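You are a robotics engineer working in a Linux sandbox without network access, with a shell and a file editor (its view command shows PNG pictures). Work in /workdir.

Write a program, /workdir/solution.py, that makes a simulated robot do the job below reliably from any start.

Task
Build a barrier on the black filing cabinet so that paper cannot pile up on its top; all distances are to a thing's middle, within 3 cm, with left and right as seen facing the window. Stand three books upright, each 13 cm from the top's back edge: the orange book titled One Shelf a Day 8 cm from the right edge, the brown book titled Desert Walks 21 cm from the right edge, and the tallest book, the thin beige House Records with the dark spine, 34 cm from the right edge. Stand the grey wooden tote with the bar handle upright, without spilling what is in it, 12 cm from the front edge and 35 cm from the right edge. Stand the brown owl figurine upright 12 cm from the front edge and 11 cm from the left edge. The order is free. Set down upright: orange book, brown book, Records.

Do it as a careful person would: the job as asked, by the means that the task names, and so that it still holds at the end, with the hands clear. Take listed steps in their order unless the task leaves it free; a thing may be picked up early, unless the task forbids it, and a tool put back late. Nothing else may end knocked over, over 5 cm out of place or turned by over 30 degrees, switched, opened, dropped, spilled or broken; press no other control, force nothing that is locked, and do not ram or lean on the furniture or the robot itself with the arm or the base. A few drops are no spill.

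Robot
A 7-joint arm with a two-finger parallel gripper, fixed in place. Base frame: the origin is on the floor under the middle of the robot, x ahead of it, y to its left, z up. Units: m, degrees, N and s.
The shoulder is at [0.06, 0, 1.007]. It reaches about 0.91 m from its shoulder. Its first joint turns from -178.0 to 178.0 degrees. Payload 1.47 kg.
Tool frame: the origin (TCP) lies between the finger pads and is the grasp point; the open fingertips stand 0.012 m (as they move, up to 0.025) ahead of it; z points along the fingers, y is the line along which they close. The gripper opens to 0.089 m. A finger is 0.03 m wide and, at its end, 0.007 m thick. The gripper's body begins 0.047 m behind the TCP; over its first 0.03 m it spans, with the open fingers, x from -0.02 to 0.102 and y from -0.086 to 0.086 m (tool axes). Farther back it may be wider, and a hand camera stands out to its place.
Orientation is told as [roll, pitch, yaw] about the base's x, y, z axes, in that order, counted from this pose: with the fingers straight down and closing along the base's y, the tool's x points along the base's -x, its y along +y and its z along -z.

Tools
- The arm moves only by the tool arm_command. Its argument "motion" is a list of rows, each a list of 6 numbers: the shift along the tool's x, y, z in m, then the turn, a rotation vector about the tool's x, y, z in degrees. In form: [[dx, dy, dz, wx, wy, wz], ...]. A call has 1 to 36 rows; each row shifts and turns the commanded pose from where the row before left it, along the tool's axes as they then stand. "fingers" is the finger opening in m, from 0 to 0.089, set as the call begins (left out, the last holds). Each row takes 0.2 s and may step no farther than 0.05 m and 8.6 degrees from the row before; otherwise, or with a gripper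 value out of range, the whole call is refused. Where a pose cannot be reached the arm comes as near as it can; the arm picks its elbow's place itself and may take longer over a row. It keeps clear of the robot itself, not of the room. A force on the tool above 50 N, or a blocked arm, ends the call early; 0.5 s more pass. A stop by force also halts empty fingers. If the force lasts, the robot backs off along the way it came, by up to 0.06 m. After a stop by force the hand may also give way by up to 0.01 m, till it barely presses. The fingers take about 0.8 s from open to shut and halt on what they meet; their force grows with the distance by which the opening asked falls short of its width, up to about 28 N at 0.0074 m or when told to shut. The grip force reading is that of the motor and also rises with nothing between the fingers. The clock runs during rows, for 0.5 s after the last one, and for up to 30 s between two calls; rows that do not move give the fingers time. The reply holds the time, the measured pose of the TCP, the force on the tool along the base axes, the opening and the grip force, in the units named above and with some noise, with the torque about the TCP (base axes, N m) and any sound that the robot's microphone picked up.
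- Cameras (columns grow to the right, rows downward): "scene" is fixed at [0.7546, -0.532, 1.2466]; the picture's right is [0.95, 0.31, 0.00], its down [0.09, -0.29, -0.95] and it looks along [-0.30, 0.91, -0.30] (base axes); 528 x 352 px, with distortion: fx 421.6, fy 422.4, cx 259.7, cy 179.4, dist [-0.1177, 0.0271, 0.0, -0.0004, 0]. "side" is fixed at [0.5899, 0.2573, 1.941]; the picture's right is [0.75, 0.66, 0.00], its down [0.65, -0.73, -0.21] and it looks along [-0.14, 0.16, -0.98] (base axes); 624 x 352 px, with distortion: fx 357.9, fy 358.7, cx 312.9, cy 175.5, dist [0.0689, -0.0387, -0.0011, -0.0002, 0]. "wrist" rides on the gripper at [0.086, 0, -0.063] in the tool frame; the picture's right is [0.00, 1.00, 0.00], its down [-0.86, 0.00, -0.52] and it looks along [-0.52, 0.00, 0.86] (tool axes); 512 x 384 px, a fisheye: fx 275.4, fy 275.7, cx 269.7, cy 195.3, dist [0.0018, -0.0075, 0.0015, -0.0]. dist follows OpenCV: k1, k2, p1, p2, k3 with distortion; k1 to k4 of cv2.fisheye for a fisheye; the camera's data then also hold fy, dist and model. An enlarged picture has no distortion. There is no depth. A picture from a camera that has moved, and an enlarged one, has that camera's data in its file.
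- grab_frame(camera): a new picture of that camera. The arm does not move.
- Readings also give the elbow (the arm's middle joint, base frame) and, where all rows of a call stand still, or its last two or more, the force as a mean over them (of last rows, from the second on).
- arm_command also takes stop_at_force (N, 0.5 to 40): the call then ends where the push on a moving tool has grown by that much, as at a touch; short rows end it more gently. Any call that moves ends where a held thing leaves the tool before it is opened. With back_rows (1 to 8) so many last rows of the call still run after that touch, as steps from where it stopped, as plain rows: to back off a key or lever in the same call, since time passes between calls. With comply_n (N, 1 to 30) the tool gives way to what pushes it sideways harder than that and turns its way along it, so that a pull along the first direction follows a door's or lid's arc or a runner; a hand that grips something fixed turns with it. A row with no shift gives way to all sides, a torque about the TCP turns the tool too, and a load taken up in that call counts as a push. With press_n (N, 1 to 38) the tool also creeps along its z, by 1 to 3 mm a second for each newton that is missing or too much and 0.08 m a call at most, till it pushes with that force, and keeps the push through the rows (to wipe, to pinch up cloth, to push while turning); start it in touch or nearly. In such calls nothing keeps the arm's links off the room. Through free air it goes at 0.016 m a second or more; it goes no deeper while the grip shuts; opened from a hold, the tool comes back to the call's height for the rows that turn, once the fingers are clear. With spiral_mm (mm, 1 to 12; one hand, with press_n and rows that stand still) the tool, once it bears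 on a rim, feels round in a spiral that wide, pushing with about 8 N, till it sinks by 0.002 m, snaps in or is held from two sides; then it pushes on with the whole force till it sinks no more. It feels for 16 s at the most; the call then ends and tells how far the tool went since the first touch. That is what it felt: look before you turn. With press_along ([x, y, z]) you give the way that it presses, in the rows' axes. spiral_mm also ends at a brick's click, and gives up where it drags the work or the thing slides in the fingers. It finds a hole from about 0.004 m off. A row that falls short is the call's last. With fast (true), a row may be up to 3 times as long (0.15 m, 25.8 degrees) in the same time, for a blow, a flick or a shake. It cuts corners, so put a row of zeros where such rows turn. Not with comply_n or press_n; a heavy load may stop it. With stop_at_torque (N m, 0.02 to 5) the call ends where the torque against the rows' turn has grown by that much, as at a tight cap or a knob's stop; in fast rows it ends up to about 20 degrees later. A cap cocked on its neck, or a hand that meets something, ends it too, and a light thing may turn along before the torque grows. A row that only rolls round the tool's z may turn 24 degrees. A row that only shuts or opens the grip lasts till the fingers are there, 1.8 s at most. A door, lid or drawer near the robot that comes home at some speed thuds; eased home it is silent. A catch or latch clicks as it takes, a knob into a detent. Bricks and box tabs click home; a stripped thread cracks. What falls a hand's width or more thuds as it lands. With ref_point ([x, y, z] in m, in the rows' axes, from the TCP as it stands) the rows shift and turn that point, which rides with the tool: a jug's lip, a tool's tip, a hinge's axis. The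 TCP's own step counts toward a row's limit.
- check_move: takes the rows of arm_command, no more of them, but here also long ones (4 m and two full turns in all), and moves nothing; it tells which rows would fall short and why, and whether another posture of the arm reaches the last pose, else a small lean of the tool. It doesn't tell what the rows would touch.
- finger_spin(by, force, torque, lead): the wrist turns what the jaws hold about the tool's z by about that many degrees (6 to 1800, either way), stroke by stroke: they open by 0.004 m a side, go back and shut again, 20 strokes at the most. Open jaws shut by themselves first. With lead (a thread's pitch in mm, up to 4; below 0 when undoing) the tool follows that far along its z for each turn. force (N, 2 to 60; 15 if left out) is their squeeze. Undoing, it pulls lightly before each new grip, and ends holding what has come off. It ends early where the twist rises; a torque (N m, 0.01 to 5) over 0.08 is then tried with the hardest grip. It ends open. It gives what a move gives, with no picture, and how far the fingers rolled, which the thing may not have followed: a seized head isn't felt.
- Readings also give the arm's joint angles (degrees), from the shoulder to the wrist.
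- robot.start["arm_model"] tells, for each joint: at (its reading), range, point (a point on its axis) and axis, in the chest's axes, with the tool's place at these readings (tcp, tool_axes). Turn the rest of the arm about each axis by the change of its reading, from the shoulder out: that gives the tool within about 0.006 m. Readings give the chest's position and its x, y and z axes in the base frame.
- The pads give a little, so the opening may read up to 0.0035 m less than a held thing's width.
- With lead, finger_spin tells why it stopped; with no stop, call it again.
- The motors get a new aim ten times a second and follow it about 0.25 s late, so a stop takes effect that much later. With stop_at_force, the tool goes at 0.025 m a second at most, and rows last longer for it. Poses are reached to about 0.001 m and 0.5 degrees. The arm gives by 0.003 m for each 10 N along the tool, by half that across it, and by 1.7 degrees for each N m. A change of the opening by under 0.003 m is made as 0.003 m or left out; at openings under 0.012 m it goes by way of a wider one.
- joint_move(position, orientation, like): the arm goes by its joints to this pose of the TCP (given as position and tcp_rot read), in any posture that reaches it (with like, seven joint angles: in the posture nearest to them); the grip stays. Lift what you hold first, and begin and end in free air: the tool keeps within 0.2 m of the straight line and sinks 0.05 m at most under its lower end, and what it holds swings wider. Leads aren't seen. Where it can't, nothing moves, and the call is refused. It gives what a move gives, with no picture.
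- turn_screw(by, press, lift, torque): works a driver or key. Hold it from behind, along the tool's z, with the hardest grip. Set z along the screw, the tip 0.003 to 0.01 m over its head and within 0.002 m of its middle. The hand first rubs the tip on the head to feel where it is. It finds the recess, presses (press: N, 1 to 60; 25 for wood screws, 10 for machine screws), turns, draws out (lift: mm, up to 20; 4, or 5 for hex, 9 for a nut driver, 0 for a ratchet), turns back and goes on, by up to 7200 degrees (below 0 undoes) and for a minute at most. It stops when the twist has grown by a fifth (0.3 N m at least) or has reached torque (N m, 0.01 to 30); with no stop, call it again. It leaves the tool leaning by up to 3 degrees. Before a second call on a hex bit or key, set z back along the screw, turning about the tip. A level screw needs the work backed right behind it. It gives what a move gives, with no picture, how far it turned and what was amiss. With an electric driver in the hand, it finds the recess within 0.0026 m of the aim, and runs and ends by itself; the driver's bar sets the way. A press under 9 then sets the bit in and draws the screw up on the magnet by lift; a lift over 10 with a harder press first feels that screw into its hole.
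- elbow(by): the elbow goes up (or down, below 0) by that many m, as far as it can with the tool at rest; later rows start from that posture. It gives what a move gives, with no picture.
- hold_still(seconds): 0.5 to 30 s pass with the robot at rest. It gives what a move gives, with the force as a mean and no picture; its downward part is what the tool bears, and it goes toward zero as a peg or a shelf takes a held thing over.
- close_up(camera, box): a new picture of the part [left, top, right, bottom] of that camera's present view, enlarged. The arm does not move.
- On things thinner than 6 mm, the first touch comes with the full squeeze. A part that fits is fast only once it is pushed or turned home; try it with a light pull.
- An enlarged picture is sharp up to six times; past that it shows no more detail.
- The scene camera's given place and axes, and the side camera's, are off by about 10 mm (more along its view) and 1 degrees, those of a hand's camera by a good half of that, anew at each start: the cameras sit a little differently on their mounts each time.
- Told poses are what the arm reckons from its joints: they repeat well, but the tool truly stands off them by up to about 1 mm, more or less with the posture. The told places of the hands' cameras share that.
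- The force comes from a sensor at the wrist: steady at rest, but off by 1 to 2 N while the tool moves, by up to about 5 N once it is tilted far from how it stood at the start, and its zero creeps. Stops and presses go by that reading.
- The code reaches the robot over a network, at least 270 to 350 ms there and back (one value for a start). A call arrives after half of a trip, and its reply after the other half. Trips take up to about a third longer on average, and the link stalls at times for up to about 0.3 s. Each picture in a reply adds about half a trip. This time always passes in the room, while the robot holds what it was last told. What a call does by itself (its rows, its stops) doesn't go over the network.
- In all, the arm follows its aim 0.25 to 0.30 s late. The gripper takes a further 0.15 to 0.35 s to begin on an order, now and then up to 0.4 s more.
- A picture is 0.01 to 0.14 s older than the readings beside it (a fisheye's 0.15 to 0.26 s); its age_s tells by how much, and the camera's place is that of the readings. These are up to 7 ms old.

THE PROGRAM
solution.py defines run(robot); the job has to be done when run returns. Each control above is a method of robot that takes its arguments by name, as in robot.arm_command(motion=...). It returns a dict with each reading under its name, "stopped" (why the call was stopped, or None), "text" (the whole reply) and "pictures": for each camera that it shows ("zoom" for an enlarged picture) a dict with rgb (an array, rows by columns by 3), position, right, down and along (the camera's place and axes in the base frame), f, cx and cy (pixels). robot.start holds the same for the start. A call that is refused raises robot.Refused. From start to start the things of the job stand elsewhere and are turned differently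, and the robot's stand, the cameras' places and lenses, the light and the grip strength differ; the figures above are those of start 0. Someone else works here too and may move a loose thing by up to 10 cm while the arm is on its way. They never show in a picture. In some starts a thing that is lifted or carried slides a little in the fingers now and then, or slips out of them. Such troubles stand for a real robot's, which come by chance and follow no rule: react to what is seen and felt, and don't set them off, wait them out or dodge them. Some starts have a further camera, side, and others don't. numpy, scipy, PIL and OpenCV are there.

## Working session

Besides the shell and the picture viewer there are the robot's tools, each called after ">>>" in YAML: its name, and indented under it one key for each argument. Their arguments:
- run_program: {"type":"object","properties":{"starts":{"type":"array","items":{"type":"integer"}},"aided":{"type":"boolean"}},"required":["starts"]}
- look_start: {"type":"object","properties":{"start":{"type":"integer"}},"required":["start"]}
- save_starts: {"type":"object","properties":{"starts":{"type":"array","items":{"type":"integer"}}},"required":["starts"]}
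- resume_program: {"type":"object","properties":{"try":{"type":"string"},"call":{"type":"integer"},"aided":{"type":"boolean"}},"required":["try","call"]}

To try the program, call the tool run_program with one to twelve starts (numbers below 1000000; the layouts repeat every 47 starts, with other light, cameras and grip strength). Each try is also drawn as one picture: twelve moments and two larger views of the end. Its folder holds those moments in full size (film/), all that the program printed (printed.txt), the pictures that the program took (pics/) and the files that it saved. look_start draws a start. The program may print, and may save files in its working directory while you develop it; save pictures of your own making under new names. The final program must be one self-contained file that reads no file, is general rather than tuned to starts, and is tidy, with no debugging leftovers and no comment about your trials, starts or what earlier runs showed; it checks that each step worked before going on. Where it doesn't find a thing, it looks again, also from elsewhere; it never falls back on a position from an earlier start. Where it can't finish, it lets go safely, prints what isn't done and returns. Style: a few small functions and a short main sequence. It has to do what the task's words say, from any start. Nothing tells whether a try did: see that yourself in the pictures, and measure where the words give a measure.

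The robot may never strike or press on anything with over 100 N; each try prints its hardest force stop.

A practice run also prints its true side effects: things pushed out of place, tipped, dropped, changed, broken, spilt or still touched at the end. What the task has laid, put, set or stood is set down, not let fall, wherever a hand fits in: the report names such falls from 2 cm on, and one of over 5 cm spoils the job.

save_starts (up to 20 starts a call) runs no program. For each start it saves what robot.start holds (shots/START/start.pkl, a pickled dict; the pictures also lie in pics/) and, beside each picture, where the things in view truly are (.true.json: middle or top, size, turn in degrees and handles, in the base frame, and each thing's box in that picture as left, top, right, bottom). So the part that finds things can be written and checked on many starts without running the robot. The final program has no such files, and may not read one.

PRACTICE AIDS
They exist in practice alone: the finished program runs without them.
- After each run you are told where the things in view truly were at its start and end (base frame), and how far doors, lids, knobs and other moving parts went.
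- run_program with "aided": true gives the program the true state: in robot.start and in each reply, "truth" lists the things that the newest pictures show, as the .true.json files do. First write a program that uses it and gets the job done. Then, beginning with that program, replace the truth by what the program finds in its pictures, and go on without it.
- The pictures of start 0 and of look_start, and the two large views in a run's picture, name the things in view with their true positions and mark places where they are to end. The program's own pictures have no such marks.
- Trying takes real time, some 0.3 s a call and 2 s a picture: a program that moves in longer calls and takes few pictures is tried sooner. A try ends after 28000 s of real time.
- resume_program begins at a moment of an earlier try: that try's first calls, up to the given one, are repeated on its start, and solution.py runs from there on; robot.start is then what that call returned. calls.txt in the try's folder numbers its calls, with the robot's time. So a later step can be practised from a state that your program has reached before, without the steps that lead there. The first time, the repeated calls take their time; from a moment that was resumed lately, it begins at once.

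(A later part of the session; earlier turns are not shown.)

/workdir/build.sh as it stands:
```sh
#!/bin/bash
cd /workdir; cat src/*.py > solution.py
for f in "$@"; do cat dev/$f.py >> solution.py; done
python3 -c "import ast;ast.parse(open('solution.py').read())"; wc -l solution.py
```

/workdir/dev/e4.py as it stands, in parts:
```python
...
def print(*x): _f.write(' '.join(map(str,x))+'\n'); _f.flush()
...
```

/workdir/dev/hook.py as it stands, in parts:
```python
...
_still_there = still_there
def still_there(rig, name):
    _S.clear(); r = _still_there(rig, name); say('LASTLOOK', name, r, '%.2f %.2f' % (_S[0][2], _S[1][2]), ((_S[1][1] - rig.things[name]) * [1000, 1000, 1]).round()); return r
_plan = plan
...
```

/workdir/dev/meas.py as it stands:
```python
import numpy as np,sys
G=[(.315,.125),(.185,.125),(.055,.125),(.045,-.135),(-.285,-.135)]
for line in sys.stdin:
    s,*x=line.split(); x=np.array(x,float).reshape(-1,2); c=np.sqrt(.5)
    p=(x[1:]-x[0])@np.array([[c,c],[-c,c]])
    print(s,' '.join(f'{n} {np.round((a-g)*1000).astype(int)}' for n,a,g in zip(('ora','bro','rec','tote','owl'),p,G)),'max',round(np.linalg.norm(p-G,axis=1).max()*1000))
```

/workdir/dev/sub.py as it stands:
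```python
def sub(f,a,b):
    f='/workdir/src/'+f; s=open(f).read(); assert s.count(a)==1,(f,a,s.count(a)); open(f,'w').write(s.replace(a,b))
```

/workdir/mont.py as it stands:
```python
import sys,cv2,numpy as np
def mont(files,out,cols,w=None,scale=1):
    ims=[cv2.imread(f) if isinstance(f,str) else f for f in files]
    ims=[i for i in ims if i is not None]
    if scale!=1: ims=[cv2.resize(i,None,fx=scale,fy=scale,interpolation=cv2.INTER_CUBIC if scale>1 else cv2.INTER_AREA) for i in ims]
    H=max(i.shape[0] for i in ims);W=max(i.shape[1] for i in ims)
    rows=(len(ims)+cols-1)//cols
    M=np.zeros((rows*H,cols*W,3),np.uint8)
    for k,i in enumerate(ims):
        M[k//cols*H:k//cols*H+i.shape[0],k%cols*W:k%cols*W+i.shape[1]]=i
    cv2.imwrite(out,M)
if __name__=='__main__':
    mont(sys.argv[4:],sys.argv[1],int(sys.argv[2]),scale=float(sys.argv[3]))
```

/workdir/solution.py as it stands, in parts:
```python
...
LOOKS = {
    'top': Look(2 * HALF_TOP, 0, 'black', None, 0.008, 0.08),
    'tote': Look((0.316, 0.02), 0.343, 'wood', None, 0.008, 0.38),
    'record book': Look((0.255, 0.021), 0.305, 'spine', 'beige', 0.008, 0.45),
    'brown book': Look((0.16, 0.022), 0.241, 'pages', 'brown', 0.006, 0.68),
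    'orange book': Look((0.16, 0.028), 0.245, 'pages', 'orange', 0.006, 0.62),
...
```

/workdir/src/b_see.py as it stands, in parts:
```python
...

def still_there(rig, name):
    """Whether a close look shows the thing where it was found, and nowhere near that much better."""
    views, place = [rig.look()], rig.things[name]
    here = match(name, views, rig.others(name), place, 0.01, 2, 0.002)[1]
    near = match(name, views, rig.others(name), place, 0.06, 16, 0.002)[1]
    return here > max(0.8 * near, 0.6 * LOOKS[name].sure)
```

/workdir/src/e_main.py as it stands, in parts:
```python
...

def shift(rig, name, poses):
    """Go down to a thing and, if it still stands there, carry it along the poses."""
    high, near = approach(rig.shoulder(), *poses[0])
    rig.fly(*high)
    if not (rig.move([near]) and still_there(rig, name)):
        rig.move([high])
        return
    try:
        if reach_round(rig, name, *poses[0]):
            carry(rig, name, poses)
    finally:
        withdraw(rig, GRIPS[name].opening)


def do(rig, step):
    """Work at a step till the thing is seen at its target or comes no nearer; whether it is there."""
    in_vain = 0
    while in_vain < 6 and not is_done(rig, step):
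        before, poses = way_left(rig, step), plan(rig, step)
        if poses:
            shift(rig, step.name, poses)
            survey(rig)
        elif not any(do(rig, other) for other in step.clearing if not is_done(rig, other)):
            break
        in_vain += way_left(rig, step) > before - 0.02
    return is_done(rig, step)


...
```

```bash
cd /workdir && grep -E "^PLAN|LASTLOOK|^SEEN|'stop': (4|2.25|8)\}.*stopped" runs/025_start951/out.txt | cut -c1-190
```

```text
SEEN tot 0.58 [-156 -127   -8] e4 rec 0.70 [-233  103   90] e5 bro 0.88 [-74  92  90] e4 ora 0.89 [-41  89  90] e4 oth 0.59 [-158   90   90] owl 0.51 [ 186 -129   45] e4  913
PLAN owl [-0.285 -0.135  0.   ] None 1.5s
PLAN tote [0.2  0.02 0.  ] (39, array([0.194, 0.003, 0.335]), 'yaw', -8, 2, 'tilt', 15) 2.6s
LASTLOOK tote True 0.43 0.43 [-8. -4.  0.]
SEEN tot 0.49 [202   7   1] e5 rec 0.80 [-234  103   90] e5 bro 0.94 [-74  91  90] e3 ora 0.94 [-41  88  90] e3 owl 0.53 [ 187 -132   45] e3  927
PLAN owl [-0.285 -0.135  0.   ] None 0.9s
PLAN owl [ 0.335 -0.205  0.   ] None 0.9s
PLAN tote [-0.1   -0.135  0.   ] (34, array([-0.098, -0.133,  0.335]), 'yaw', 1, 1, 'tilt', 28) 1.5s
LASTLOOK tote True 0.33 0.33 [-2. -4.  1.]
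58 arm 12 {'stop': 4} [193  18 354] F [ -0.4   0.8 -12.9] T [-0.13  0.01 -0.08] 0.022 24.8  137.3 w196 stopped in row 5: the force on the tool changed by as much a 
SEEN tot 0.53 [203  21  20] e4 rec 0.80 [-233  103   90] e5 bro 0.93 [-74  91  90] e3 ora 0.95 [-40  88  90] e3 owl 0.55 [ 187 -132   45] e3  934
PLAN tote [-0.1   -0.135  0.   ] (31, array([-0.097, -0.139,  0.335]), 'yaw', 20, 0, 'tilt', 28) 3.4s
LASTLOOK tote True 0.31 0.31 [40. 14.  0.]
85 arm 12 {'stop': 4} [182  19 355] F [ -0.6   0.6 -12.5] T [-0.26  0.16 -0.04] 0.022 25.1  189.8 w268 stopped in row 3: the force on the tool changed by as much a 
SEEN tot 0.54 [208  34  30] e5 rec 0.78 [-233  103   90] e5 bro 0.90 [-74  91  90] e3 ora 0.93 [-40  88  90] e3 owl 0.54 [ 187 -131   45] e3  942
PLAN tote [-0.1   -0.135  0.   ] (32, array([-0.102, -0.136,  0.335]), 'yaw', 30, 0, 'tilt', 28) 3.0s
LASTLOOK tote True 0.33 0.33 [-2. -2.  0.]
107 arm 12 {'stop': 4} [165   2 355] F [ -0.6   0.8 -13.1] T [-0.19  0.08 -0.03] 0.0217 24.6  239.1 w338 stopped in row 5: the force on the tool changed by as much a 
SEEN tot 0.55 [193  19  29] e5 rec 0.78 [-233  103   90] e5 bro 0.92 [-74  91  90] e3 ora 0.93 [-40  88  90] e3 owl 0.51 [ 188 -132   45] e4  932
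PLAN tote [-0.1   -0.135  0.   ] (30, array([-0.097, -0.131,  0.335]), 'yaw', 29, -1, 'tilt', 15) 2.4s
LASTLOOK tote True 0.31 0.31 [10.  4.  0.]
131 arm 5 {'stop': 4} [ -62 -125  354] F [  0.    0.6 -12.9] T [-0.14 -0.01 -0.04] 0.0217 24.9  299.8 w420 stopped in row 2: the force on the tool changed by as much a 
SEEN tot 0.66 [ -66 -123   16] e3 rec 0.79 [-233  103   90] e5 bro 0.92 [-74  91  90] e3 ora 0.92 [-40  88  90] e3 owl 0.52 [ 188 -134   45] e4  936
PLAN tote [-0.1   -0.135  0.   ] (4, array([-0.096, -0.133,  0.335]), 'yaw', 16, 1, 'tilt', 0) 2.7s
LASTLOOK tote True 0.45 0.45 [-6. -6.  0.]
SEEN tot 0.63 [ -94 -127    1] e5 rec 0.80 [-233  103   90] e5 bro 0.94 [-74  91  90] e3 ora 0.94 [-40  88  90] e3 owl 0.49 [ 188 -134   45] e4  932
PLAN owl [ 0.335 -0.205  0.   ] (16, array([ 0.338, -0.204,  0.058]), 'yaw', 0, 0, 'tilt', 20) 0.8s
LASTLOOK owl False 0.20 0.27 [22. -4.  0.]
SEEN tot 0.65 [ -94 -128    1] e4 rec 0.79 [-233  103   90] e5 bro 0.93 [-74  91  90] e3 ora 0.93 [-41  88  90] e3 owl 0.49 [ 189 -134   45] e4  923
PLAN owl [ 0.335 -0.205  0.   ] (16, array([ 0.339, -0.204,  0.058]), 'yaw', 0, 0, 'tilt', 20) 1.3s
LASTLOOK owl True 0.21 0.26 [18. -4.  0.]
SEEN tot 0.64 [ -94 -127    1] e5 rec 0.78 [-233  103   90] e5 bro 0.93 [-74  91  90] e3 ora 0.94 [-40  88  90] e3 owl 0.44 [ 338 -201   45] e4  923
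PLAN owl [-0.285 -0.135  0.   ] None 1.3s
PLAN tote [0.2  0.02 0.  ] (33, array([0.196, 0.013, 0.335]), 'yaw', 1, 6, 'tilt', 28) 5.4s
LASTLOOK tote True 0.37 0.37 [-38.  -6.   0.]
SEEN tot 0.44 [202  15   6] e5 rec 0.78 [-234  103   90] e5 bro 0.94 [-74  91  90] e3 ora 0.94 [-41  88  90] e3 owl 0.54 [ 340 -202   45] e4  941
PLAN owl [-0.285 -0.135  0.   ] (63, array([-0.28 , -0.132,  0.058]), 'yaw', 45, 45, 'tilt', 20) 1.2s
LASTLOOK owl True 0.52 0.52 [-4.  0.  0.]
SEEN tot 0.45 [201  15   6] e4 rec 0.80 [-233  103   90] e5 bro 0.95 [-74  91  90] e3 ora 0.95 [-41  88  90] e3 owl 0.52 [-283 -131   45] e5  941
PLAN orange book [ 0.315  0.125 90.   ] None 3.0s
PLAN tote [ 0.21  -0.165  0.   ] (19, array([ 0.211, -0.165,  0.335]), 'yaw', 6, 1, 'tilt', 28) 4.9s
LASTLOOK tote True 0.33 0.33 [36.  2.  0.]
273 arm 12 {'stop': 4} [211 -93 355] F [  0.4   0.6 -12.5] T [-0.15  0.16 -0.01] 0.0217 24.4  635.9 w906 stopped in row 12: the force on the tool changed by as much  
SEEN tot 0.56 [219 -90   1] e5 rec 0.78 [-233  103   90] e5 bro 0.90 [-74  91  90] e3 ora 0.92 [-40  88  90] e3 owl 0.55 [-283 -131   45] e5  948
PLAN tote [ 0.21  -0.165  0.   ] (8, array([ 0.209, -0.16 ,  0.335]), 'yaw', 1, 1, 'tilt', 15) 5.4s
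LASTLOOK tote True 0.37 0.37 [34. -2.  0.]
SEEN tot 0.53 [ 221 -156    1] e5 rec 0.78 [-233  103   90] e5 bro 0.92 [-74  91  90] e3 ora 0.91 [-40  88  90] e3 owl 0.55 [-283 -132   45] e4  921
PLAN orange book [ 0.315  0.125 90.   ] (36, array([0.31 , 0.118, 0.23 ]), 'yaw', 90, 80, 'tilt', 20) 3.0s
LASTLOOK orange book True 0.75 0.75 [-4.  0.  0.]
SEEN tot 0.53 [ 222 -156    1] e5 rec 0.77 [-233  103   90] e5 bro 1.00 [-73  91  90] e3 ora 0.79 [312 118  80] e4 owl 0.54 [-282 -132   45] e4  930
PLAN brown book [ 0.185  0.125 90.   ] (27, array([0.187, 0.121, 0.226]), 'yaw', 90, 90, 'tilt', 20) 2.3s
LASTLOOK brown book True 0.84 0.84 [-2.  0.  0.]
SEEN tot 0.50 [ 222 -156    1] e5 rec 0.72 [-233  103   90] e5 bro 0.86 [187 121  90] e3 ora 0.75 [312 117  80] e3 owl 0.55 [-283 -132   45] e4  955
PLAN record book [ 0.055  0.125 90.   ] (57, array([0.057, 0.123, 0.286]), 'yaw', 90, 90, 'tilt', 36) 1.4s
LASTLOOK record book True 0.67 0.67 [-2. -2.  0.]
SEEN tot 0.52 [ 222 -156    1] e5 rec 0.80 [ 57 123  90] e4 bro 0.89 [186 121  90] e3 ora 0.77 [312 118  80] e4 owl 0.52 [-282 -131   45] e5  959
PLAN tote [ 0.045 -0.135  0.   ] (19, array([ 0.042, -0.136,  0.335]), 'yaw', 1, 1, 'tilt', 0) 5.3s
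LASTLOOK tote True 0.45 0.46 [-48.  -6.   0.]
SEEN tot 0.62 [  44 -131    1] e4 rec 0.78 [ 57 123  90] e4 bro 0.90 [187 121  90] e3 ora 0.79 [312 117  80] e3 owl 0.53 [-282 -131   45] e5  952
```

```bash
cd /workdir && python3 - <<'E'
import glob,json,numpy as np
from mont import mont
fs=[f for f in sorted(glob.glob('runs/017_start951/pics/*_wrist.json'),key=lambda f:int(f.split('/')[-1].split('_')[0]))]
L=[l.split() for l in open('runs/017_start951/calls.txt')]
g=[i for i,l in enumerate(L) if l[3]=='grab_frame']
fs=fs[1:]; print(len(fs),len(g))
ll=[(f,L[i]) for f,i in zip(fs,g) if L[i-1][3]=='arm_command']
print([l[1] for f,l in ll])
mont([f.replace('.json','.png') for f,l in ll[1:21]],'v/m.png',5,scale=.6)
E
```

```text
139 139
['23.9', '45.9', '122.1', '169.2', '218.0', '269.2', '318.0', '391.1', '443.9', '510.2', '538.7', '587.0', '648.1', '698.7', '724.3', '748.7', '800.5', '867.5', '914.9', '973.5', '1046.1', '1091.6', '1140.7', '1193.7', '1264.4', '1320.7', '1399.1']
```

View /workdir/v/m.png

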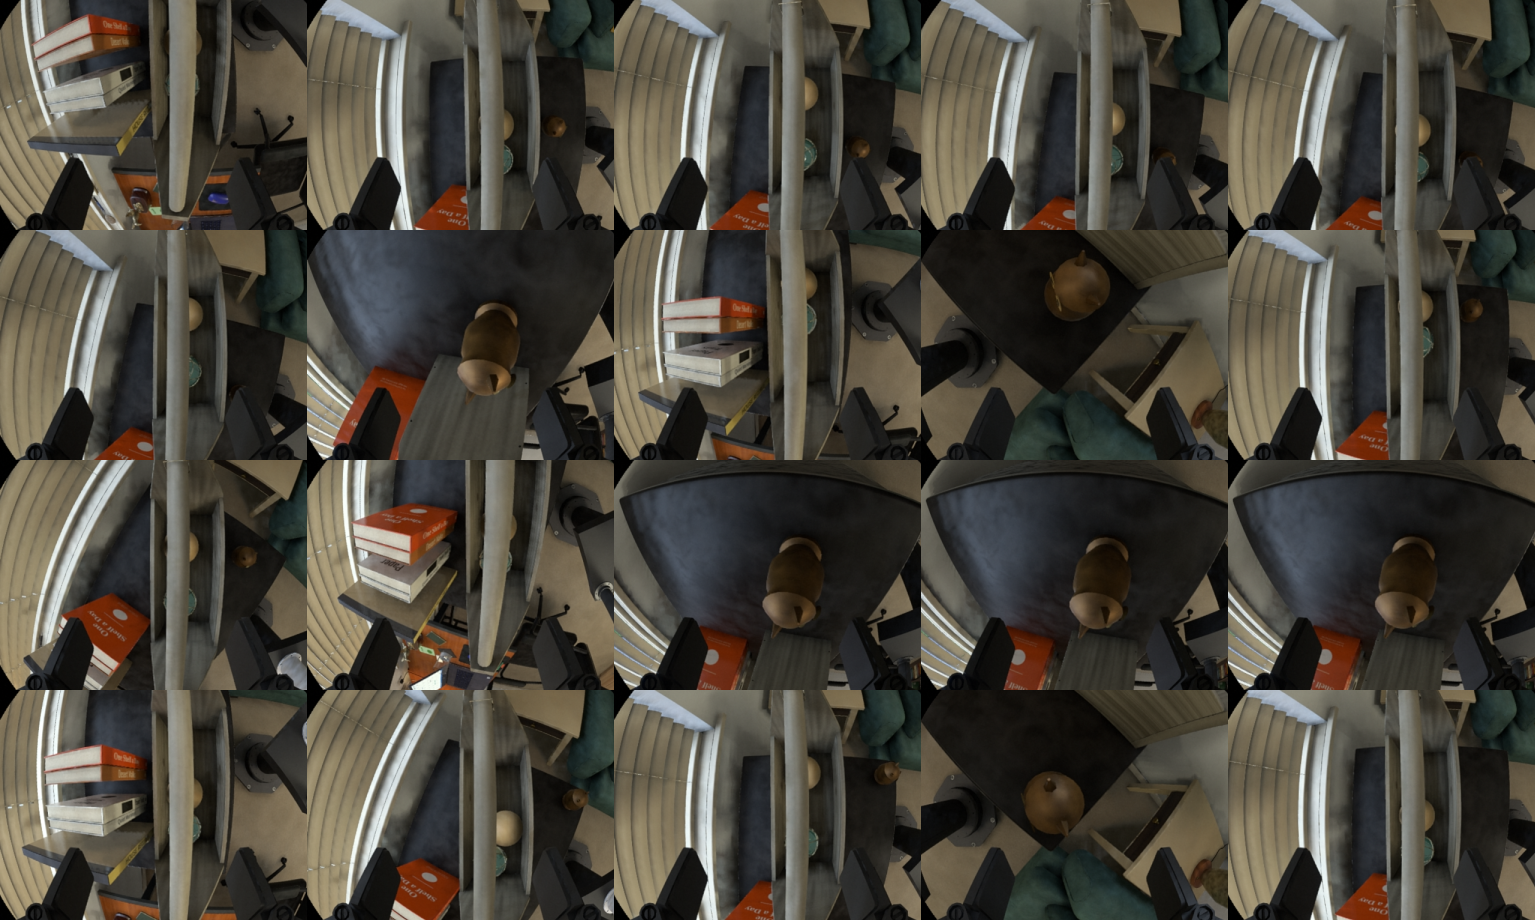

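```bash
cd /workdir && python3 - <<'E'
import sys; sys.path.insert(0,'dev')
from sub import sub
sub('b_see.py',"def still_there(rig, name):","def still_there(rig, name, strictness):")
sub('b_see.py',"    return here > max(0.8 * near, 0.6 * LOOKS[name].sure)","    return here > strictness * max(0.8 * near, 0.6 * LOOKS[name].sure)")
sub('e_main.py',"def shift(rig, name, poses):","def shift(rig, name, poses, strictness):")
sub('e_main.py',"still_there(rig, name)):","still_there(rig, name, strictness)):")
sub('e_main.py',"            shift(rig, step.name, poses)\n","            shift(rig, step.name, poses, strictness=1 - 0.1 * in_vain)\n")
s=open('dev/hook.py').read()
s=s.replace("def still_there(rig, name):","def still_there(rig, name, k):").replace("_still_there(rig, name);","_still_there(rig, name, k);")
open('dev/hook.py','w').write(s)
E
./build.sh; awk 'length>120' solution.py; python3 -c "import solution"; sed -n '/^def carry/,$p' solution.py
```

```text
590 solution.py
def carry(rig, name, poses):
    """Grip, carry along the poses for as long as the thing hangs free, and set it down."""
    grip, tare = GRIPS[name], rig.load()

    def borne():
        return (rig.load() - tare) / grip.weight if rig.reading['grasp_force'] > 5 else 0

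    rig.fingers(0)
    if abs(rig.reading['opening'] - grip.width) > 0.006:
        return
    try:
        rig.rise(grip.lift)
        ahead = [(tcp + [0, 0, grip.lift], axes) for tcp, axes in poses]
        ahead = ahead[np.argmin([np.linalg.norm(tcp - rig.pose()[0]) for tcp, _ in ahead[:-1]]) + 1:]
        while ahead and borne() > 0.7 and rig.move(ahead[:12], stop_at_force=min(4, 0.75 * grip.weight)):
            ahead = ahead[12:]
        # A thing that has slid onto the top is lifted to hang straight; the round owl would be squeezed out.
        if borne() <= 0.7 and name != 'owl':
            rig.rise(grip.lift)
    finally:
        if borne() > 0.3:
            rig.rise(grip.height - rig.pose()[0][2], 0.002, stop_at_force=0.5 * grip.weight)
        for _ in range(10):
            if borne() > 0.3 and rig.pose()[0][2] > grip.height - 0.005:
                rig.rise(-0.002)


def withdraw(rig, opening):
    rig.fingers(opening)
    high, near = approach(rig.shoulder(), *rig.pose())
    rig.move([near], 0.015)
    rig.move([high], fingers=WIDE)


# ---------------------------------------------------------------- the job

def way_left(rig, step):
    return np.linalg.norm(rig.things[step.name][:2] - step.target[:2]) if step.name in rig.things else np.inf


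def is_done(rig, step):
    return way_left(rig, step) < step.slack + 0.005 and abs(askew(rig.things[step.name][2], step)) < step.swing + 3


def shift(rig, name, poses, strictness):
    """Go down to a thing and, if it still stands there, carry it along the poses."""
    high, near = approach(rig.shoulder(), *poses[0])
    rig.fly(*high)
    if not (rig.move([near]) and still_there(rig, name, strictness)):
        rig.move([high])
        return
    try:
        if reach_round(rig, name, *poses[0]):
            carry(rig, name, poses)
    finally:
        withdraw(rig, GRIPS[name].opening)


def do(rig, step):
    """Work at a step till the thing is seen at its target or comes no nearer; whether it is there."""
    in_vain = 0
    while in_vain < 6 and not is_done(rig, step):
        before, poses = way_left(rig, step), plan(rig, step)
        if poses:
            shift(rig, step.name, poses, strictness=1 - 0.1 * in_vain)
            survey(rig)
        elif not any(do(rig, other) for other in step.clearing if not is_done(rig, other)):
            break
        in_vain += way_left(rig, step) > before - 0.02
    return is_done(rig, step)


def run(robot):
    rig = Rig(robot)
    try:
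        get_bearings(rig)
        for step in JOB + JOB:
            do(rig, step)
    except (Unfinished, robot.Refused) as trouble:
        print('Stopped:', trouble)
    left = [step.name for step in JOB if not is_done(rig, step)]
    print('Not in place: ' + ', '.join(left) if left else 'The barrier stands.')
```

>>> run_program:
  starts: [1414,1421,1424,1426,1429,1430,1431,1432,1434,1435]
  aided: false

```text
start 1414: the program ran to its end; ended at 848 s after 358 calls; force stops 0; side effects: none; picture: runs/026_start1414/film.png
truly, at the start (base frame, m): hardback book middle [0.448, 0.513, 0.904], turned -45.0 degrees; filing cabinet top top [0.413, 0.421, 0.78], turned -45.0 degrees; hardback book middle [0.427, 0.538, 0.902], turned -45.0 degrees; record book middle [0.321, 0.658, 0.932], turned -45.0 degrees; wooden tote middle [0.214, 0.441, 0.955], turned -53.0 degrees; owl figurine middle [0.534, 0.131, 0.831], turned -126.0 degrees; hang tag middle [0.294, 0.335, 1.08], turned to 0.0 degrees (shut -80.0, open 80.0); wooden ball middle [0.263, 0.41, 0.837], turned -15.0 degrees; glass float ball middle [0.198, 0.497, 0.837], turned -15.0 degrees; hardback book middle [0.375, 0.59, 0.903], turned -45.0 degrees; hardback book middle [0.356, 0.61, 0.903], turned -45.0 degrees
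truly, at the end (base frame, m): hardback book middle [0.721, 0.296, 0.904], turned -45.0 degrees; filing cabinet top top [0.413, 0.421, 0.78], turned -45.0 degrees; hardback book middle [0.631, 0.375, 0.902], turned -45.0 degrees; record book middle [0.54, 0.469, 0.932], turned -46.0 degrees; wooden tote middle [0.346, 0.302, 0.955], turned -44.0 degrees; owl figurine middle [0.117, 0.529, 0.831], turned -131.0 degrees; hang tag middle [0.441, 0.211, 1.08], turned to 0.5 degrees (shut -80.0, open 80.0)
truly, parts that move: hang tag turns from -80 (shut) to 80 (open) degrees: 0 at the start, -0.6 to 1.2 on the way, 0.5 at the end; upper file drawer slides from 0 (shut) to 360 (open) mm: 0 at the start, 0 to 0 on the way, 0 at the end; fourth blind slat turns from 0 (shut) to 85 (open) degrees: 0 at the start, 0 to 0 on the way, 0 at the end; fifth blind slat turns from 0 (shut) to 85 (open) degrees: 0 at the start, 0 to 0 on the way, 0 at the end; third blind slat turns from 0 (shut) to 85 (open) degrees: 0 at the start, 0 to 0 on the way, 0 at the end; sixth blind slat turns from 0 (shut) to 85 (open) degrees: 0 at the start, 0 to 0 on the way, 0 at the end; second blind slat turns from 0 (shut) to 85 (open) degrees: 0 at the start, 0 to 0 on the way, 0 at the end; first blind slat turns from 0 (shut) to 85 (open) degrees: 0 at the start, 0 to 0 on the way, 0 at the end
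The barrier stands.

start 1421: the program ran to its end; ended at 669 s after 292 calls; force stops 0; side effects: none; picture: runs/026_start1421/film.png
truly, at the start (base frame, m): hardback book middle [0.448, 0.584, 0.904], turned -45.0 degrees; filing cabinet top top [0.413, 0.492, 0.78], turned -45.0 degrees; hardback book middle [0.427, 0.609, 0.902], turned -45.0 degrees; record book middle [0.321, 0.729, 0.932], turned -45.0 degrees; wooden tote middle [0.214, 0.511, 0.955], turned -53.0 degrees; owl figurine middle [0.454, 0.27, 0.831], turned -77.0 degrees; hang tag middle [0.294, 0.406, 1.08], turned to 0.0 degrees (shut -80.0, open 80.0); wooden ball middle [0.263, 0.48, 0.837], turned -15.0 degrees; glass float ball middle [0.198, 0.567, 0.837], turned -15.0 degrees; hardback book middle [0.375, 0.661, 0.903], turned -45.0 degrees; hardback book middle [0.356, 0.681, 0.903], turned -45.0 degrees
truly, at the end (base frame, m): hardback book middle [0.72, 0.364, 0.904], turned -54.0 degrees; filing cabinet top top [0.413, 0.492, 0.78], turned -45.0 degrees; hardback book middle [0.627, 0.454, 0.902], turned -45.0 degrees; record book middle [0.534, 0.546, 0.932], turned -44.0 degrees; wooden tote middle [0.352, 0.366, 0.955], turned -43.0 degrees; owl figurine middle [0.116, 0.593, 0.831], turned -79.0 degrees; hang tag middle [0.449, 0.277, 1.08], turned to 0.7 degrees (shut -80.0, open 80.0)
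truly, parts that move: hang tag turns from -80 (shut) to 80 (open) degrees: 0 at the start, -0.3 to 0.9 on the way, 0.7 at the end; upper file drawer slides from 0 (shut) to 360 (open) mm: 0 at the start, 0 to 0 on the way, 0 at the end; fourth blind slat turns from 0 (shut) to 85 (open) degrees: 0 at the start, 0 to 0 on the way, 0 at the end; fifth blind slat turns from 0 (shut) to 85 (open) degrees: 0 at the start, 0 to 0 on the way, 0 at the end; third blind slat turns from 0 (shut) to 85 (open) degrees: 0 at the start, 0 to 0 on the way, 0 at the end; sixth blind slat turns from 0 (shut) to 85 (open) degrees: 0 at the start, 0 to 0 on the way, 0 at the end; second blind slat turns from 0 (shut) to 85 (open) degrees: 0 at the start, 0 to 0 on the way, 0 at the end; first blind slat turns from 0 (shut) to 85 (open) degrees: 0 at the start, 0 to 0 on the way, 0 at the end
The barrier stands.

start 1424: the program ran to its end; ended at 761 s after 331 calls; force stops 0; side effects: none; picture: runs/026_start1424/film.png
truly, at the start (base frame, m): hardback book middle [0.483, 0.549, 0.904], turned -45.0 degrees; filing cabinet top top [0.449, 0.456, 0.78], turned -45.0 degrees; hardback book middle [0.462, 0.574, 0.902], turned -45.0 degrees; record book middle [0.357, 0.694, 0.932], turned -45.0 degrees; wooden tote middle [0.249, 0.476, 0.955], turned -53.0 degrees; owl figurine middle [0.426, 0.239, 0.831], turned -55.0 degrees; hang tag middle [0.329, 0.371, 1.08], turned to 0.0 degrees (shut -80.0, open 80.0); wooden ball middle [0.299, 0.445, 0.837], turned -15.0 degrees
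truly, at the end (base frame, m): hardback book middle [0.765, 0.33, 0.904], turned -65.0 degrees; filing cabinet top top [0.449, 0.456, 0.78], turned -45.0 degrees; hardback book middle [0.664, 0.416, 0.902], turned -45.0 degrees; record book middle [0.572, 0.507, 0.932], turned -45.0 degrees; wooden tote middle [0.389, 0.322, 0.955], turned -43.0 degrees; owl figurine middle [0.155, 0.562, 0.831], turned -60.0 degrees; hang tag middle [0.486, 0.233, 1.08], turned to -0.2 degrees (shut -80.0, open 80.0)
truly, parts that move: hang tag turns from -80 (shut) to 80 (open) degrees: 0 at the start, -1 to 0.9 on the way, -0.2 at the end; upper file drawer slides from 0 (shut) to 360 (open) mm: 0 at the start, 0 to 0 on the way, 0 at the end; fourth blind slat turns from 0 (shut) to 85 (open) degrees: 0 at the start, 0 to 0 on the way, 0 at the end; third blind slat turns from 0 (shut) to 85 (open) degrees: 0 at the start, 0 to 0 on the way, 0 at the end; fifth blind slat turns from 0 (shut) to 85 (open) degrees: 0 at the start, 0 to 0 on the way, 0 at the end; second blind slat turns from 0 (shut) to 85 (open) degrees: 0 at the start, 0 to 0 on the way, 0 at the end; sixth blind slat turns from 0 (shut) to 85 (open) degrees: 0 at the start, 0 to 0 on the way, 0 at the end; first blind slat turns from 0 (shut) to 85 (open) degrees: 0 at the start, 0 to 0 on the way, 0 at the end
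The barrier stands.

start 1426: the program ran to its end; ended at 505 s after 191 calls; force stops 0; side effects: none; picture: runs/026_start1426/film.png
truly, at the start (base frame, m): hardback book middle [0.412, 0.478, 0.904], turned -45.0 degrees; filing cabinet top top [0.378, 0.386, 0.78], turned -45.0 degrees; hardback book middle [0.392, 0.503, 0.902], turned -45.0 degrees; record book middle [0.286, 0.623, 0.932], turned -45.0 degrees; wooden tote middle [0.179, 0.405, 0.955], turned -53.0 degrees; owl figurine middle [0.443, 0.009, 0.831], turned 165.0 degrees; hang tag middle [0.258, 0.3, 1.08], turned to 0.0 degrees (shut -80.0, open 80.0); glass float ball middle [0.162, 0.461, 0.837], turned -15.0 degrees; wooden ball middle [0.228, 0.374, 0.837], turned -15.0 degrees; hardback book middle [0.321, 0.575, 0.903], turned -45.0 degrees; hardback book middle [0.339, 0.555, 0.903], turned -45.0 degrees
truly, at the end (base frame, m): hardback book middle [0.68, 0.253, 0.904], turned -45.0 degrees; filing cabinet top top [0.378, 0.386, 0.78], turned -45.0 degrees; hardback book middle [0.589, 0.347, 0.902], turned -45.0 degrees; record book middle [0.498, 0.436, 0.932], turned -45.0 degrees; wooden tote middle [0.307, 0.262, 0.955], turned -43.0 degrees; owl figurine middle [0.078, 0.491, 0.831], turned 164.0 degrees; hang tag middle [0.403, 0.172, 1.08], turned to 0.5 degrees (shut -80.0, open 80.0)
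truly, parts that move: hang tag turns from -80 (shut) to 80 (open) degrees: 0 at the start, -0.5 to 1.1 on the way, 0.5 at the end; upper file drawer slides from 0 (shut) to 360 (open) mm: -0 at the start, -0 to -0 on the way, 0 at the end; fourth blind slat turns from 0 (shut) to 85 (open) degrees: 0 at the start, 0 to 0 on the way, 0 at the end; fifth blind slat turns from 0 (shut) to 85 (open) degrees: 0 at the start, 0 to 0 on the way, 0 at the end; third blind slat turns from 0 (shut) to 85 (open) degrees: 0 at the start, 0 to 0 on the way, 0 at the end; sixth blind slat turns from 0 (shut) to 85 (open) degrees: 0 at the start, 0 to 0 on the way, 0 at the end; second blind slat turns from 0 (shut) to 85 (open) degrees: 0 at the start, 0 to 0 on the way, 0 at the end; seventh blind slat turns from 0 (shut) to 85 (open) degrees: 0 at the start, 0 to 0 on the way, 0 at the end
The barrier stands.

start 1429: the program ran to its end; ended at 643 s after 264 calls; force stops 0; side effects: none; picture: runs/026_start1429/film.png
truly, at the start (base frame, m): hardback book middle [0.448, 0.513, 0.904], turned -45.0 degrees; filing cabinet top top [0.413, 0.421, 0.78], turned -45.0 degrees; hardback book middle [0.427, 0.538, 0.902], turned -45.0 degrees; record book middle [0.321, 0.658, 0.932], turned -45.0 degrees; wooden tote middle [0.214, 0.441, 0.955], turned -53.0 degrees; owl figurine middle [0.383, 0.187, 0.831], turned 161.0 degrees
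truly, at the end (base frame, m): hardback book middle [0.721, 0.288, 0.904], turned -45.0 degrees; filing cabinet top top [0.413, 0.421, 0.78], turned -45.0 degrees; hardback book middle [0.632, 0.377, 0.902], turned -45.0 degrees; record book middle [0.541, 0.468, 0.932], turned -45.0 degrees; wooden tote middle [0.35, 0.3, 0.955], turned -47.0 degrees; owl figurine middle [0.115, 0.525, 0.831], turned 160.0 degrees; hang tag middle [0.44, 0.204, 1.08], turned to 0.6 degrees (shut -80.0, open 80.0)
truly, parts that move: hang tag turns from -80 (shut) to 80 (open) degrees: 0 at the start, -0.2 to 1 on the way, 0.6 at the end; upper file drawer slides from 0 (shut) to 360 (open) mm: 0 at the start, 0 to 0 on the way, 0 at the end; fourth blind slat turns from 0 (shut) to 85 (open) degrees: 0 at the start, 0 to 0 on the way, 0 at the end; fifth blind slat turns from 0 (shut) to 85 (open) degrees: 0 at the start, 0 to 0 on the way, 0 at the end; third blind slat turns from 0 (shut) to 85 (open) degrees: 0 at the start, 0 to 0 on the way, 0 at the end; sixth blind slat turns from 0 (shut) to 85 (open) degrees: 0 at the start, 0 to 0 on the way, 0 at the end; second blind slat turns from 0 (shut) to 85 (open) degrees: 0 at the start, 0 to 0 on the way, 0 at the end; first blind slat turns from 0 (shut) to 85 (open) degrees: 0 at the start, 0 to 0 on the way, 0 at the end
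The barrier stands.

start 1430: the program ran to its end; ended at 566 s after 216 calls; force stops 0; side effects: none; picture: runs/026_start1430/film.png
truly, at the start (base frame, m): hardback book middle [0.518, 0.513, 0.904], turned -45.0 degrees; filing cabinet top top [0.484, 0.421, 0.78], turned -45.0 degrees; hardback book middle [0.498, 0.538, 0.902], turned -45.0 degrees; record book middle [0.392, 0.658, 0.932], turned -45.0 degrees; wooden tote middle [0.285, 0.441, 0.955], turned -53.0 degrees; owl figurine middle [0.581, 0.087, 0.831], turned -176.0 degrees; hang tag middle [0.364, 0.335, 1.08], turned to 0.0 degrees (shut -80.0, open 80.0); wooden ball middle [0.334, 0.41, 0.837], turned -15.0 degrees
truly, at the end (base frame, m): hardback book middle [0.788, 0.287, 0.904], turned -65.0 degrees; filing cabinet top top [0.484, 0.421, 0.78], turned -45.0 degrees; hardback book middle [0.702, 0.375, 0.902], turned -45.0 degrees; record book middle [0.609, 0.467, 0.932], turned -45.0 degrees; wooden tote middle [0.418, 0.299, 0.955], turned -43.0 degrees; owl figurine middle [0.188, 0.526, 0.831], turned -176.0 degrees; hang tag middle [0.516, 0.21, 1.08], turned to 0.7 degrees (shut -80.0, open 80.0)
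truly, parts that move: hang tag turns from -80 (shut) to 80 (open) degrees: 0 at the start, -0.5 to 1.2 on the way, 0.7 at the end; upper file drawer slides from 0 (shut) to 360 (open) mm: 0 at the start, 0 to 0 on the way, -0 at the end; fourth blind slat turns from 0 (shut) to 85 (open) degrees: 0 at the start, 0 to 0 on the way, 0 at the end; fifth blind slat turns from 0 (shut) to 85 (open) degrees: 0 at the start, 0 to 0 on the way, 0 at the end; third blind slat turns from 0 (shut) to 85 (open) degrees: 0 at the start, 0 to 0 on the way, 0 at the end; second blind slat turns from 0 (shut) to 85 (open) degrees: 0 at the start, 0 to 0 on the way, 0 at the end; sixth blind slat turns from 0 (shut) to 85 (open) degrees: 0 at the start, 0 to 0 on the way, 0 at the end; first blind slat turns from 0 (shut) to 85 (open) degrees: 0 at the start, 0 to 0 on the way, 0 at the end
The barrier stands.

start 1431: the program ran to its end; ended at 784 s after 353 calls; force stops 0; side effects: none; picture: runs/026_start1431/film.png
truly, at the start (base frame, m): hardback book middle [0.483, 0.478, 0.904], turned -45.0 degrees; filing cabinet top top [0.449, 0.386, 0.78], turned -45.0 degrees; hardback book middle [0.462, 0.503, 0.902], turned -45.0 degrees; record book middle [0.357, 0.623, 0.932], turned -45.0 degrees; wooden tote middle [0.249, 0.405, 0.955], turned -53.0 degrees; owl figurine middle [0.443, 0.079, 0.831], turned 110.0 degrees; hang tag middle [0.329, 0.3, 1.08], turned to 0.0 degrees (shut -80.0, open 80.0); wooden ball middle [0.299, 0.374, 0.837], turned -15.0 degrees; glass float ball middle [0.233, 0.461, 0.837], turned -15.0 degrees; hardback book middle [0.41, 0.555, 0.903], turned -45.0 degrees; hardback book middle [0.391, 0.575, 0.903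], turned -45.0 degrees
truly, at the end (base frame, m): hardback book middle [0.752, 0.254, 0.904], turned -50.0 degrees; filing cabinet top top [0.449, 0.386, 0.78], turned -45.0 degrees; hardback book middle [0.669, 0.342, 0.902], turned -45.0 degrees; record book middle [0.575, 0.433, 0.932], turned -45.0 degrees; wooden tote middle [0.385, 0.261, 0.955], turned -43.0 degrees; owl figurine middle [0.154, 0.496, 0.831], turned 110.0 degrees; hang tag middle [0.482, 0.171, 1.08], turned to 0.3 degrees (shut -80.0, open 80.0)
truly, parts that move: hang tag turns from -80 (shut) to 80 (open) degrees: 0 at the start, -0.5 to 1.4 on the way, 0.3 at the end; upper file drawer slides from 0 (shut) to 360 (open) mm: 0 at the start, 0 to 0 on the way, 0 at the end; fourth blind slat turns from 0 (shut) to 85 (open) degrees: 0 at the start, 0 to 0 on the way, 0 at the end; fifth blind slat turns from 0 (shut) to 85 (open) degrees: 0 at the start, 0 to 0 on the way, 0 at the end; third blind slat turns from 0 (shut) to 85 (open) degrees: 0 at the start, 0 to 0 on the way, 0 at the end; sixth blind slat turns from 0 (shut) to 85 (open) degrees: 0 at the start, 0 to 0 on the way, 0 at the end; second blind slat turns from 0 (shut) to 85 (open) degrees: 0 at the start, 0 to 0 on the way, 0 at the end; first blind slat turns from 0 (shut) to 85 (open) degrees: 0 at the start, 0 to 0 on the way, 0 at the end
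The barrier stands.

start 1432: the program ran to its end; ended at 685 s after 288 calls; force stops 0; side effects: none; picture: runs/026_start1432/film.png
truly, at the start (base frame, m): hardback book middle [0.448, 0.513, 0.904], turned -45.0 degrees; filing cabinet top top [0.413, 0.421, 0.78], turned -45.0 degrees; hardback book middle [0.427, 0.538, 0.902], turned -45.0 degrees; record book middle [0.321, 0.658, 0.932], turned -45.0 degrees; wooden tote middle [0.214, 0.441, 0.955], turned -53.0 degrees; owl figurine middle [0.508, 0.108, 0.831], turned 110.0 degrees; hang tag middle [0.294, 0.335, 1.08], turned to 0.0 degrees (shut -80.0, open 80.0); wooden ball middle [0.263, 0.41, 0.837], turned -15.0 degrees; glass float ball middle [0.198, 0.497, 0.837], turned -15.0 degrees; hardback book middle [0.375, 0.59, 0.903], turned -45.0 degrees; hardback book middle [0.356, 0.61, 0.903], turned -45.0 degrees
truly, at the end (base frame, m): hardback book middle [0.724, 0.295, 0.904], turned -45.0 degrees; filing cabinet top top [0.413, 0.421, 0.78], turned -45.0 degrees; hardback book middle [0.627, 0.382, 0.902], turned -45.0 degrees; record book middle [0.533, 0.474, 0.932], turned -44.0 degrees; wooden tote middle [0.352, 0.295, 0.955], turned -43.0 degrees; owl figurine middle [0.113, 0.529, 0.831], turned 114.0 degrees; hang tag middle [0.449, 0.206, 1.08], turned to 0.5 degrees (shut -80.0, open 80.0)
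truly, parts that move: hang tag turns from -80 (shut) to 80 (open) degrees: 0 at the start, -1 to 1.1 on the way, 0.5 at the end; upper file drawer slides from 0 (shut) to 360 (open) mm: 0 at the start, 0 to 0 on the way, 0 at the end; fourth blind slat turns from 0 (shut) to 85 (open) degrees: 0 at the start, 0 to 0 on the way, 0 at the end; fifth blind slat turns from 0 (shut) to 85 (open) degrees: 0 at the start, 0 to 0 on the way, 0 at the end; third blind slat turns from 0 (shut) to 85 (open) degrees: 0 at the start, 0 to 0 on the way, 0 at the end; sixth blind slat turns from 0 (shut) to 85 (open) degrees: 0 at the start, 0 to 0 on the way, 0 at the end; second blind slat turns from 0 (shut) to 85 (open) degrees: 0 at the start, 0 to 0 on the way, 0 at the end; first blind slat turns from 0 (shut) to 85 (open) degrees: 0 at the start, 0 to 0 on the way, 0 at the end
The barrier stands.

start 1434: the program ran to its end; ended at 766 s after 322 calls; force stops 0; side effects: none; picture: runs/026_start1434/film.png
truly, at the start (base frame, m): hardback book middle [0.412, 0.549, 0.904], turned -45.0 degrees; filing cabinet top top [0.378, 0.456, 0.78], turned -45.0 degrees; hardback book middle [0.392, 0.574, 0.902], turned -45.0 degrees; record book middle [0.286, 0.694, 0.932], turned -45.0 degrees; wooden tote middle [0.179, 0.476, 0.955], turned -53.0 degrees; owl figurine middle [0.369, 0.283, 0.831], turned 12.0 degrees; hang tag middle [0.258, 0.371, 1.08], turned to 0.0 degrees (shut -80.0, open 80.0)
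truly, at the end (base frame, m): hardback book middle [0.68, 0.326, 0.904], turned -45.0 degrees; filing cabinet top top [0.378, 0.456, 0.78], turned -45.0 degrees; hardback book middle [0.596, 0.411, 0.902], turned -45.0 degrees; record book middle [0.502, 0.511, 0.932], turned -45.0 degrees; wooden tote middle [0.314, 0.337, 0.955], turned -44.0 degrees; owl figurine middle [0.077, 0.56, 0.831], turned 12.0 degrees; hang tag middle [0.409, 0.246, 1.08], turned to 0.1 degrees (shut -80.0, open 80.0)
truly, parts that move: hang tag turns from -80 (shut) to 80 (open) degrees: 0 at the start, -0.5 to 1 on the way, 0.1 at the end; upper file drawer slides from 0 (shut) to 360 (open) mm: 0 at the start, 0 to 0 on the way, 0 at the end; mouse wheel turns from 0 (shut) to 360 (open) degrees: 0 at the start, 0 to 0 on the way, 0 at the end; fourth blind slat turns from 0 (shut) to 85 (open) degrees: 0 at the start, 0 to 0 on the way, 0 at the end; fifth blind slat turns from 0 (shut) to 85 (open) degrees: 0 at the start, 0 to 0 on the way, 0 at the end; third blind slat turns from 0 (shut) to 85 (open) degrees: 0 at the start, 0 to 0 on the way, 0 at the end; sixth blind slat turns from 0 (shut) to 85 (open) degrees: 0 at the start, 0 to 0 on the way, 0 at the end; second blind slat turns from 0 (shut) to 85 (open) degrees: 0 at the start, 0 to 0 on the way, 0 at the end
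The barrier stands.

start 1435: the program ran to its end; ended at 716 s after 305 calls; force stops 0; side effects: none; picture: runs/026_start1435/film.png
truly, at the start (base frame, m): hardback book middle [0.448, 0.513, 0.904], turned -45.0 degrees; filing cabinet top top [0.413, 0.421, 0.78], turned -45.0 degrees; hardback book middle [0.427, 0.538, 0.902], turned -45.0 degrees; record book middle [0.321, 0.658, 0.932], turned -45.0 degrees; wooden tote middle [0.214, 0.441, 0.955], turned -53.0 degrees; owl figurine middle [0.332, 0.197, 0.831], turned -157.0 degrees; hang tag middle [0.294, 0.335, 1.08], turned to 0.0 degrees (shut -80.0, open 80.0); wooden ball middle [0.263, 0.41, 0.837], turned -15.0 degrees; glass float ball middle [0.198, 0.497, 0.837], turned -15.0 degrees; hardback book middle [0.375, 0.59, 0.903], turned -45.0 degrees; hardback book middle [0.356, 0.61, 0.903], turned -45.0 degrees
truly, at the end (base frame, m): hardback book middle [0.722, 0.297, 0.904], turned -45.0 degrees; filing cabinet top top [0.413, 0.421, 0.78], turned -45.0 degrees; hardback book middle [0.633, 0.376, 0.902], turned -45.0 degrees; record book middle [0.541, 0.471, 0.932], turned -44.0 degrees; wooden tote middle [0.35, 0.293, 0.955], turned -47.0 degrees; owl figurine middle [0.115, 0.53, 0.831], turned -157.0 degrees; hang tag middle [0.44, 0.196, 1.08], turned to 0.6 degrees (shut -80.0, open 80.0)
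truly, parts that move: hang tag turns from -80 (shut) to 80 (open) degrees: 0 at the start, -0.3 to 1.1 on the way, 0.6 at the end; upper file drawer slides from 0 (shut) to 360 (open) mm: 0 at the start, 0 to 0 on the way, 0 at the end; fourth blind slat turns from 0 (shut) to 85 (open) degrees: 0 at the start, 0 to 0 on the way, 0 at the end; fifth blind slat turns from 0 (shut) to 85 (open) degrees: 0 at the start, 0 to 0 on the way, 0 at the end; third blind slat turns from 0 (shut) to 85 (open) degrees: 0 at the start, 0 to 0 on the way, 0 at the end; sixth blind slat turns from 0 (shut) to 85 (open) degrees: 0 at the start, 0 to 0 on the way, 0 at the end; second blind slat turns from 0 (shut) to 85 (open) degrees: 0 at the start, 0 to 0 on the way, 0 at the end; first blind slat turns from 0 (shut) to 85 (open) degrees: 0 at the start, 0 to 0 on the way, 0 at the end
The barrier stands.
```

```bash
cd /workdir && python3 dev/meas.py <<'E'
1414 0.413 0.421 0.721 0.296 0.631 0.375 0.54 0.469 0.346 0.302 0.117 0.529
1421 0.413 0.492 0.72 0.364 0.627 0.454 0.534 0.546 0.352 0.366 0.116 0.593
1424 0.449 0.456 0.765 0.33 0.664 0.416 0.572 0.507 0.389 0.322 0.155 0.562
1426 0.378 0.386 0.68 0.253 0.589 0.347 0.498 0.436 0.307 0.262 0.078 0.491
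1429 0.413 0.421 0.721 0.288 0.632 0.377 0.541 0.468 0.35 0.3 0.115 0.525
1430 0.484 0.421 0.788 0.287 0.702 0.375 0.609 0.467 0.418 0.299 0.188 0.526
1431 0.449 0.386 0.752 0.254 0.669 0.342 0.575 0.433 0.385 0.261 0.154 0.496
1432 0.413 0.421 0.724 0.295 0.627 0.382 0.533 0.474 0.352 0.295 0.113 0.529
1434 0.378 0.456 0.68 0.326 0.596 0.411 0.502 0.511 0.314 0.337 0.077 0.56
1435 0.413 0.421 0.722 0.297 0.633 0.376 0.541 0.471 0.35 0.293 0.115 0.53
E
cmp solution.py runs/026_start1435/solution.py && echo same; grep -nE "open\(|truth|pickle|#" solution.py; python3 - <<'E'
import re
for s in (1414,1421,1424,1426,1429,1430,1431,1432,1434,1435):
    L=[l.split() for l in open(f'runs/026_start{s}/calls.txt')]
    t=''.join({'arm_command':'a','joint_move':'j','grab_frame':'g'}[l[3]] for l in L if len(l)>3 and l[3] in('arm_command','joint_move','grab_frame'))
    print(s,'grips',len(re.findall('jaga{5,}',t)),'refused',len(re.findall('jagaj',t)))
E
```

```text
1414 ora [-9  4] bro [ 2 -3] rec [ 1 -1] tote [-8  3] owl [-1  2] max 10
1421 ora [-7  2] bro [-7 -1] rec [-8 -1] tote [1 3] owl [ 4 -4] max 8
1424 ora [-2  9] bro [-5 -1] rec [-4 -2] tote [ 7 -2] owl [2 2] max 10
1426 ora [-7 -5] bro [-8 -3] rec [-6 -5] tote [-8 -3] owl [-1 -3] max 9
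1429 ora [-3 -1] bro [ 1 -1] rec [ 2 -1] tote [-4  5] owl [ 1 -2] max 6
1430 ora [-5 -5] bro [ 2 -3] rec [ 1 -4] tote [-5  2] owl [1 0] max 7
1431 ora [-7 -4] bro [ 2 -1] rec [ 1 -3] tote [-2  1] owl [-1  4] max 8
1432 ora [-6  6] bro [-6 -1] rec [-8 -3] tote [1 3] owl [-3 -1] max 8
1434 ora [-10  -3] bro [ 1 -3] rec [-6  2] tote [-6  6] owl [-1 -4] max 10
1435 ora [-9  6] bro [ 2 -1] rec [0 1] tote [1 0] owl [-3  1] max 11
same
18:# A step brings a thing to within slack of a target, turned from it by swing at most. Where the way
19:# is barred, its clearing steps park other things.
33:# Colours as (log brightness, log red/green, log green/blue), each with its tolerance, for pictures
34:# whose brightest tenth is WHITE.
46:# What shows of a thing from above: a patch (length, width) at a height, its colour, the colour and
47:# breadth of the rim round it, and the contrast between the two that is sure.
58:# The room that a thing takes, as boxes (length, width, height).
67:# How a thing is held: the height of the grasp, the fingers' opening round it, the width that they
68:# then read, its weight, how high it is carried, and the ways (yaw, tilt) that the hand may stand to it.
79:# The hand as balls (x, y, z, radius) in the tool's frame.
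84:# Where the hand stands to look at the top: (u, v, z, yaw, tilt).
131:# ---------------------------------------------------------------- seeing
308:# ---------------------------------------------------------------- planning
410:# ---------------------------------------------------------------- moving
525:        # A thing that has slid onto the top is lifted to hang straight; the round owl would be squeezed out.
543:# ---------------------------------------------------------------- the job
1414 grips 15 refused 0
1421 grips 11 refused 0
1424 grips 13 refused 1
1426 grips 7 refused 0
1429 grips 10 refused 0
1430 grips 8 refused 0
1431 grips 13 refused 0
1432 grips 11 refused 0
1434 grips 12 refused 1
1435 grips 12 refused 0
```

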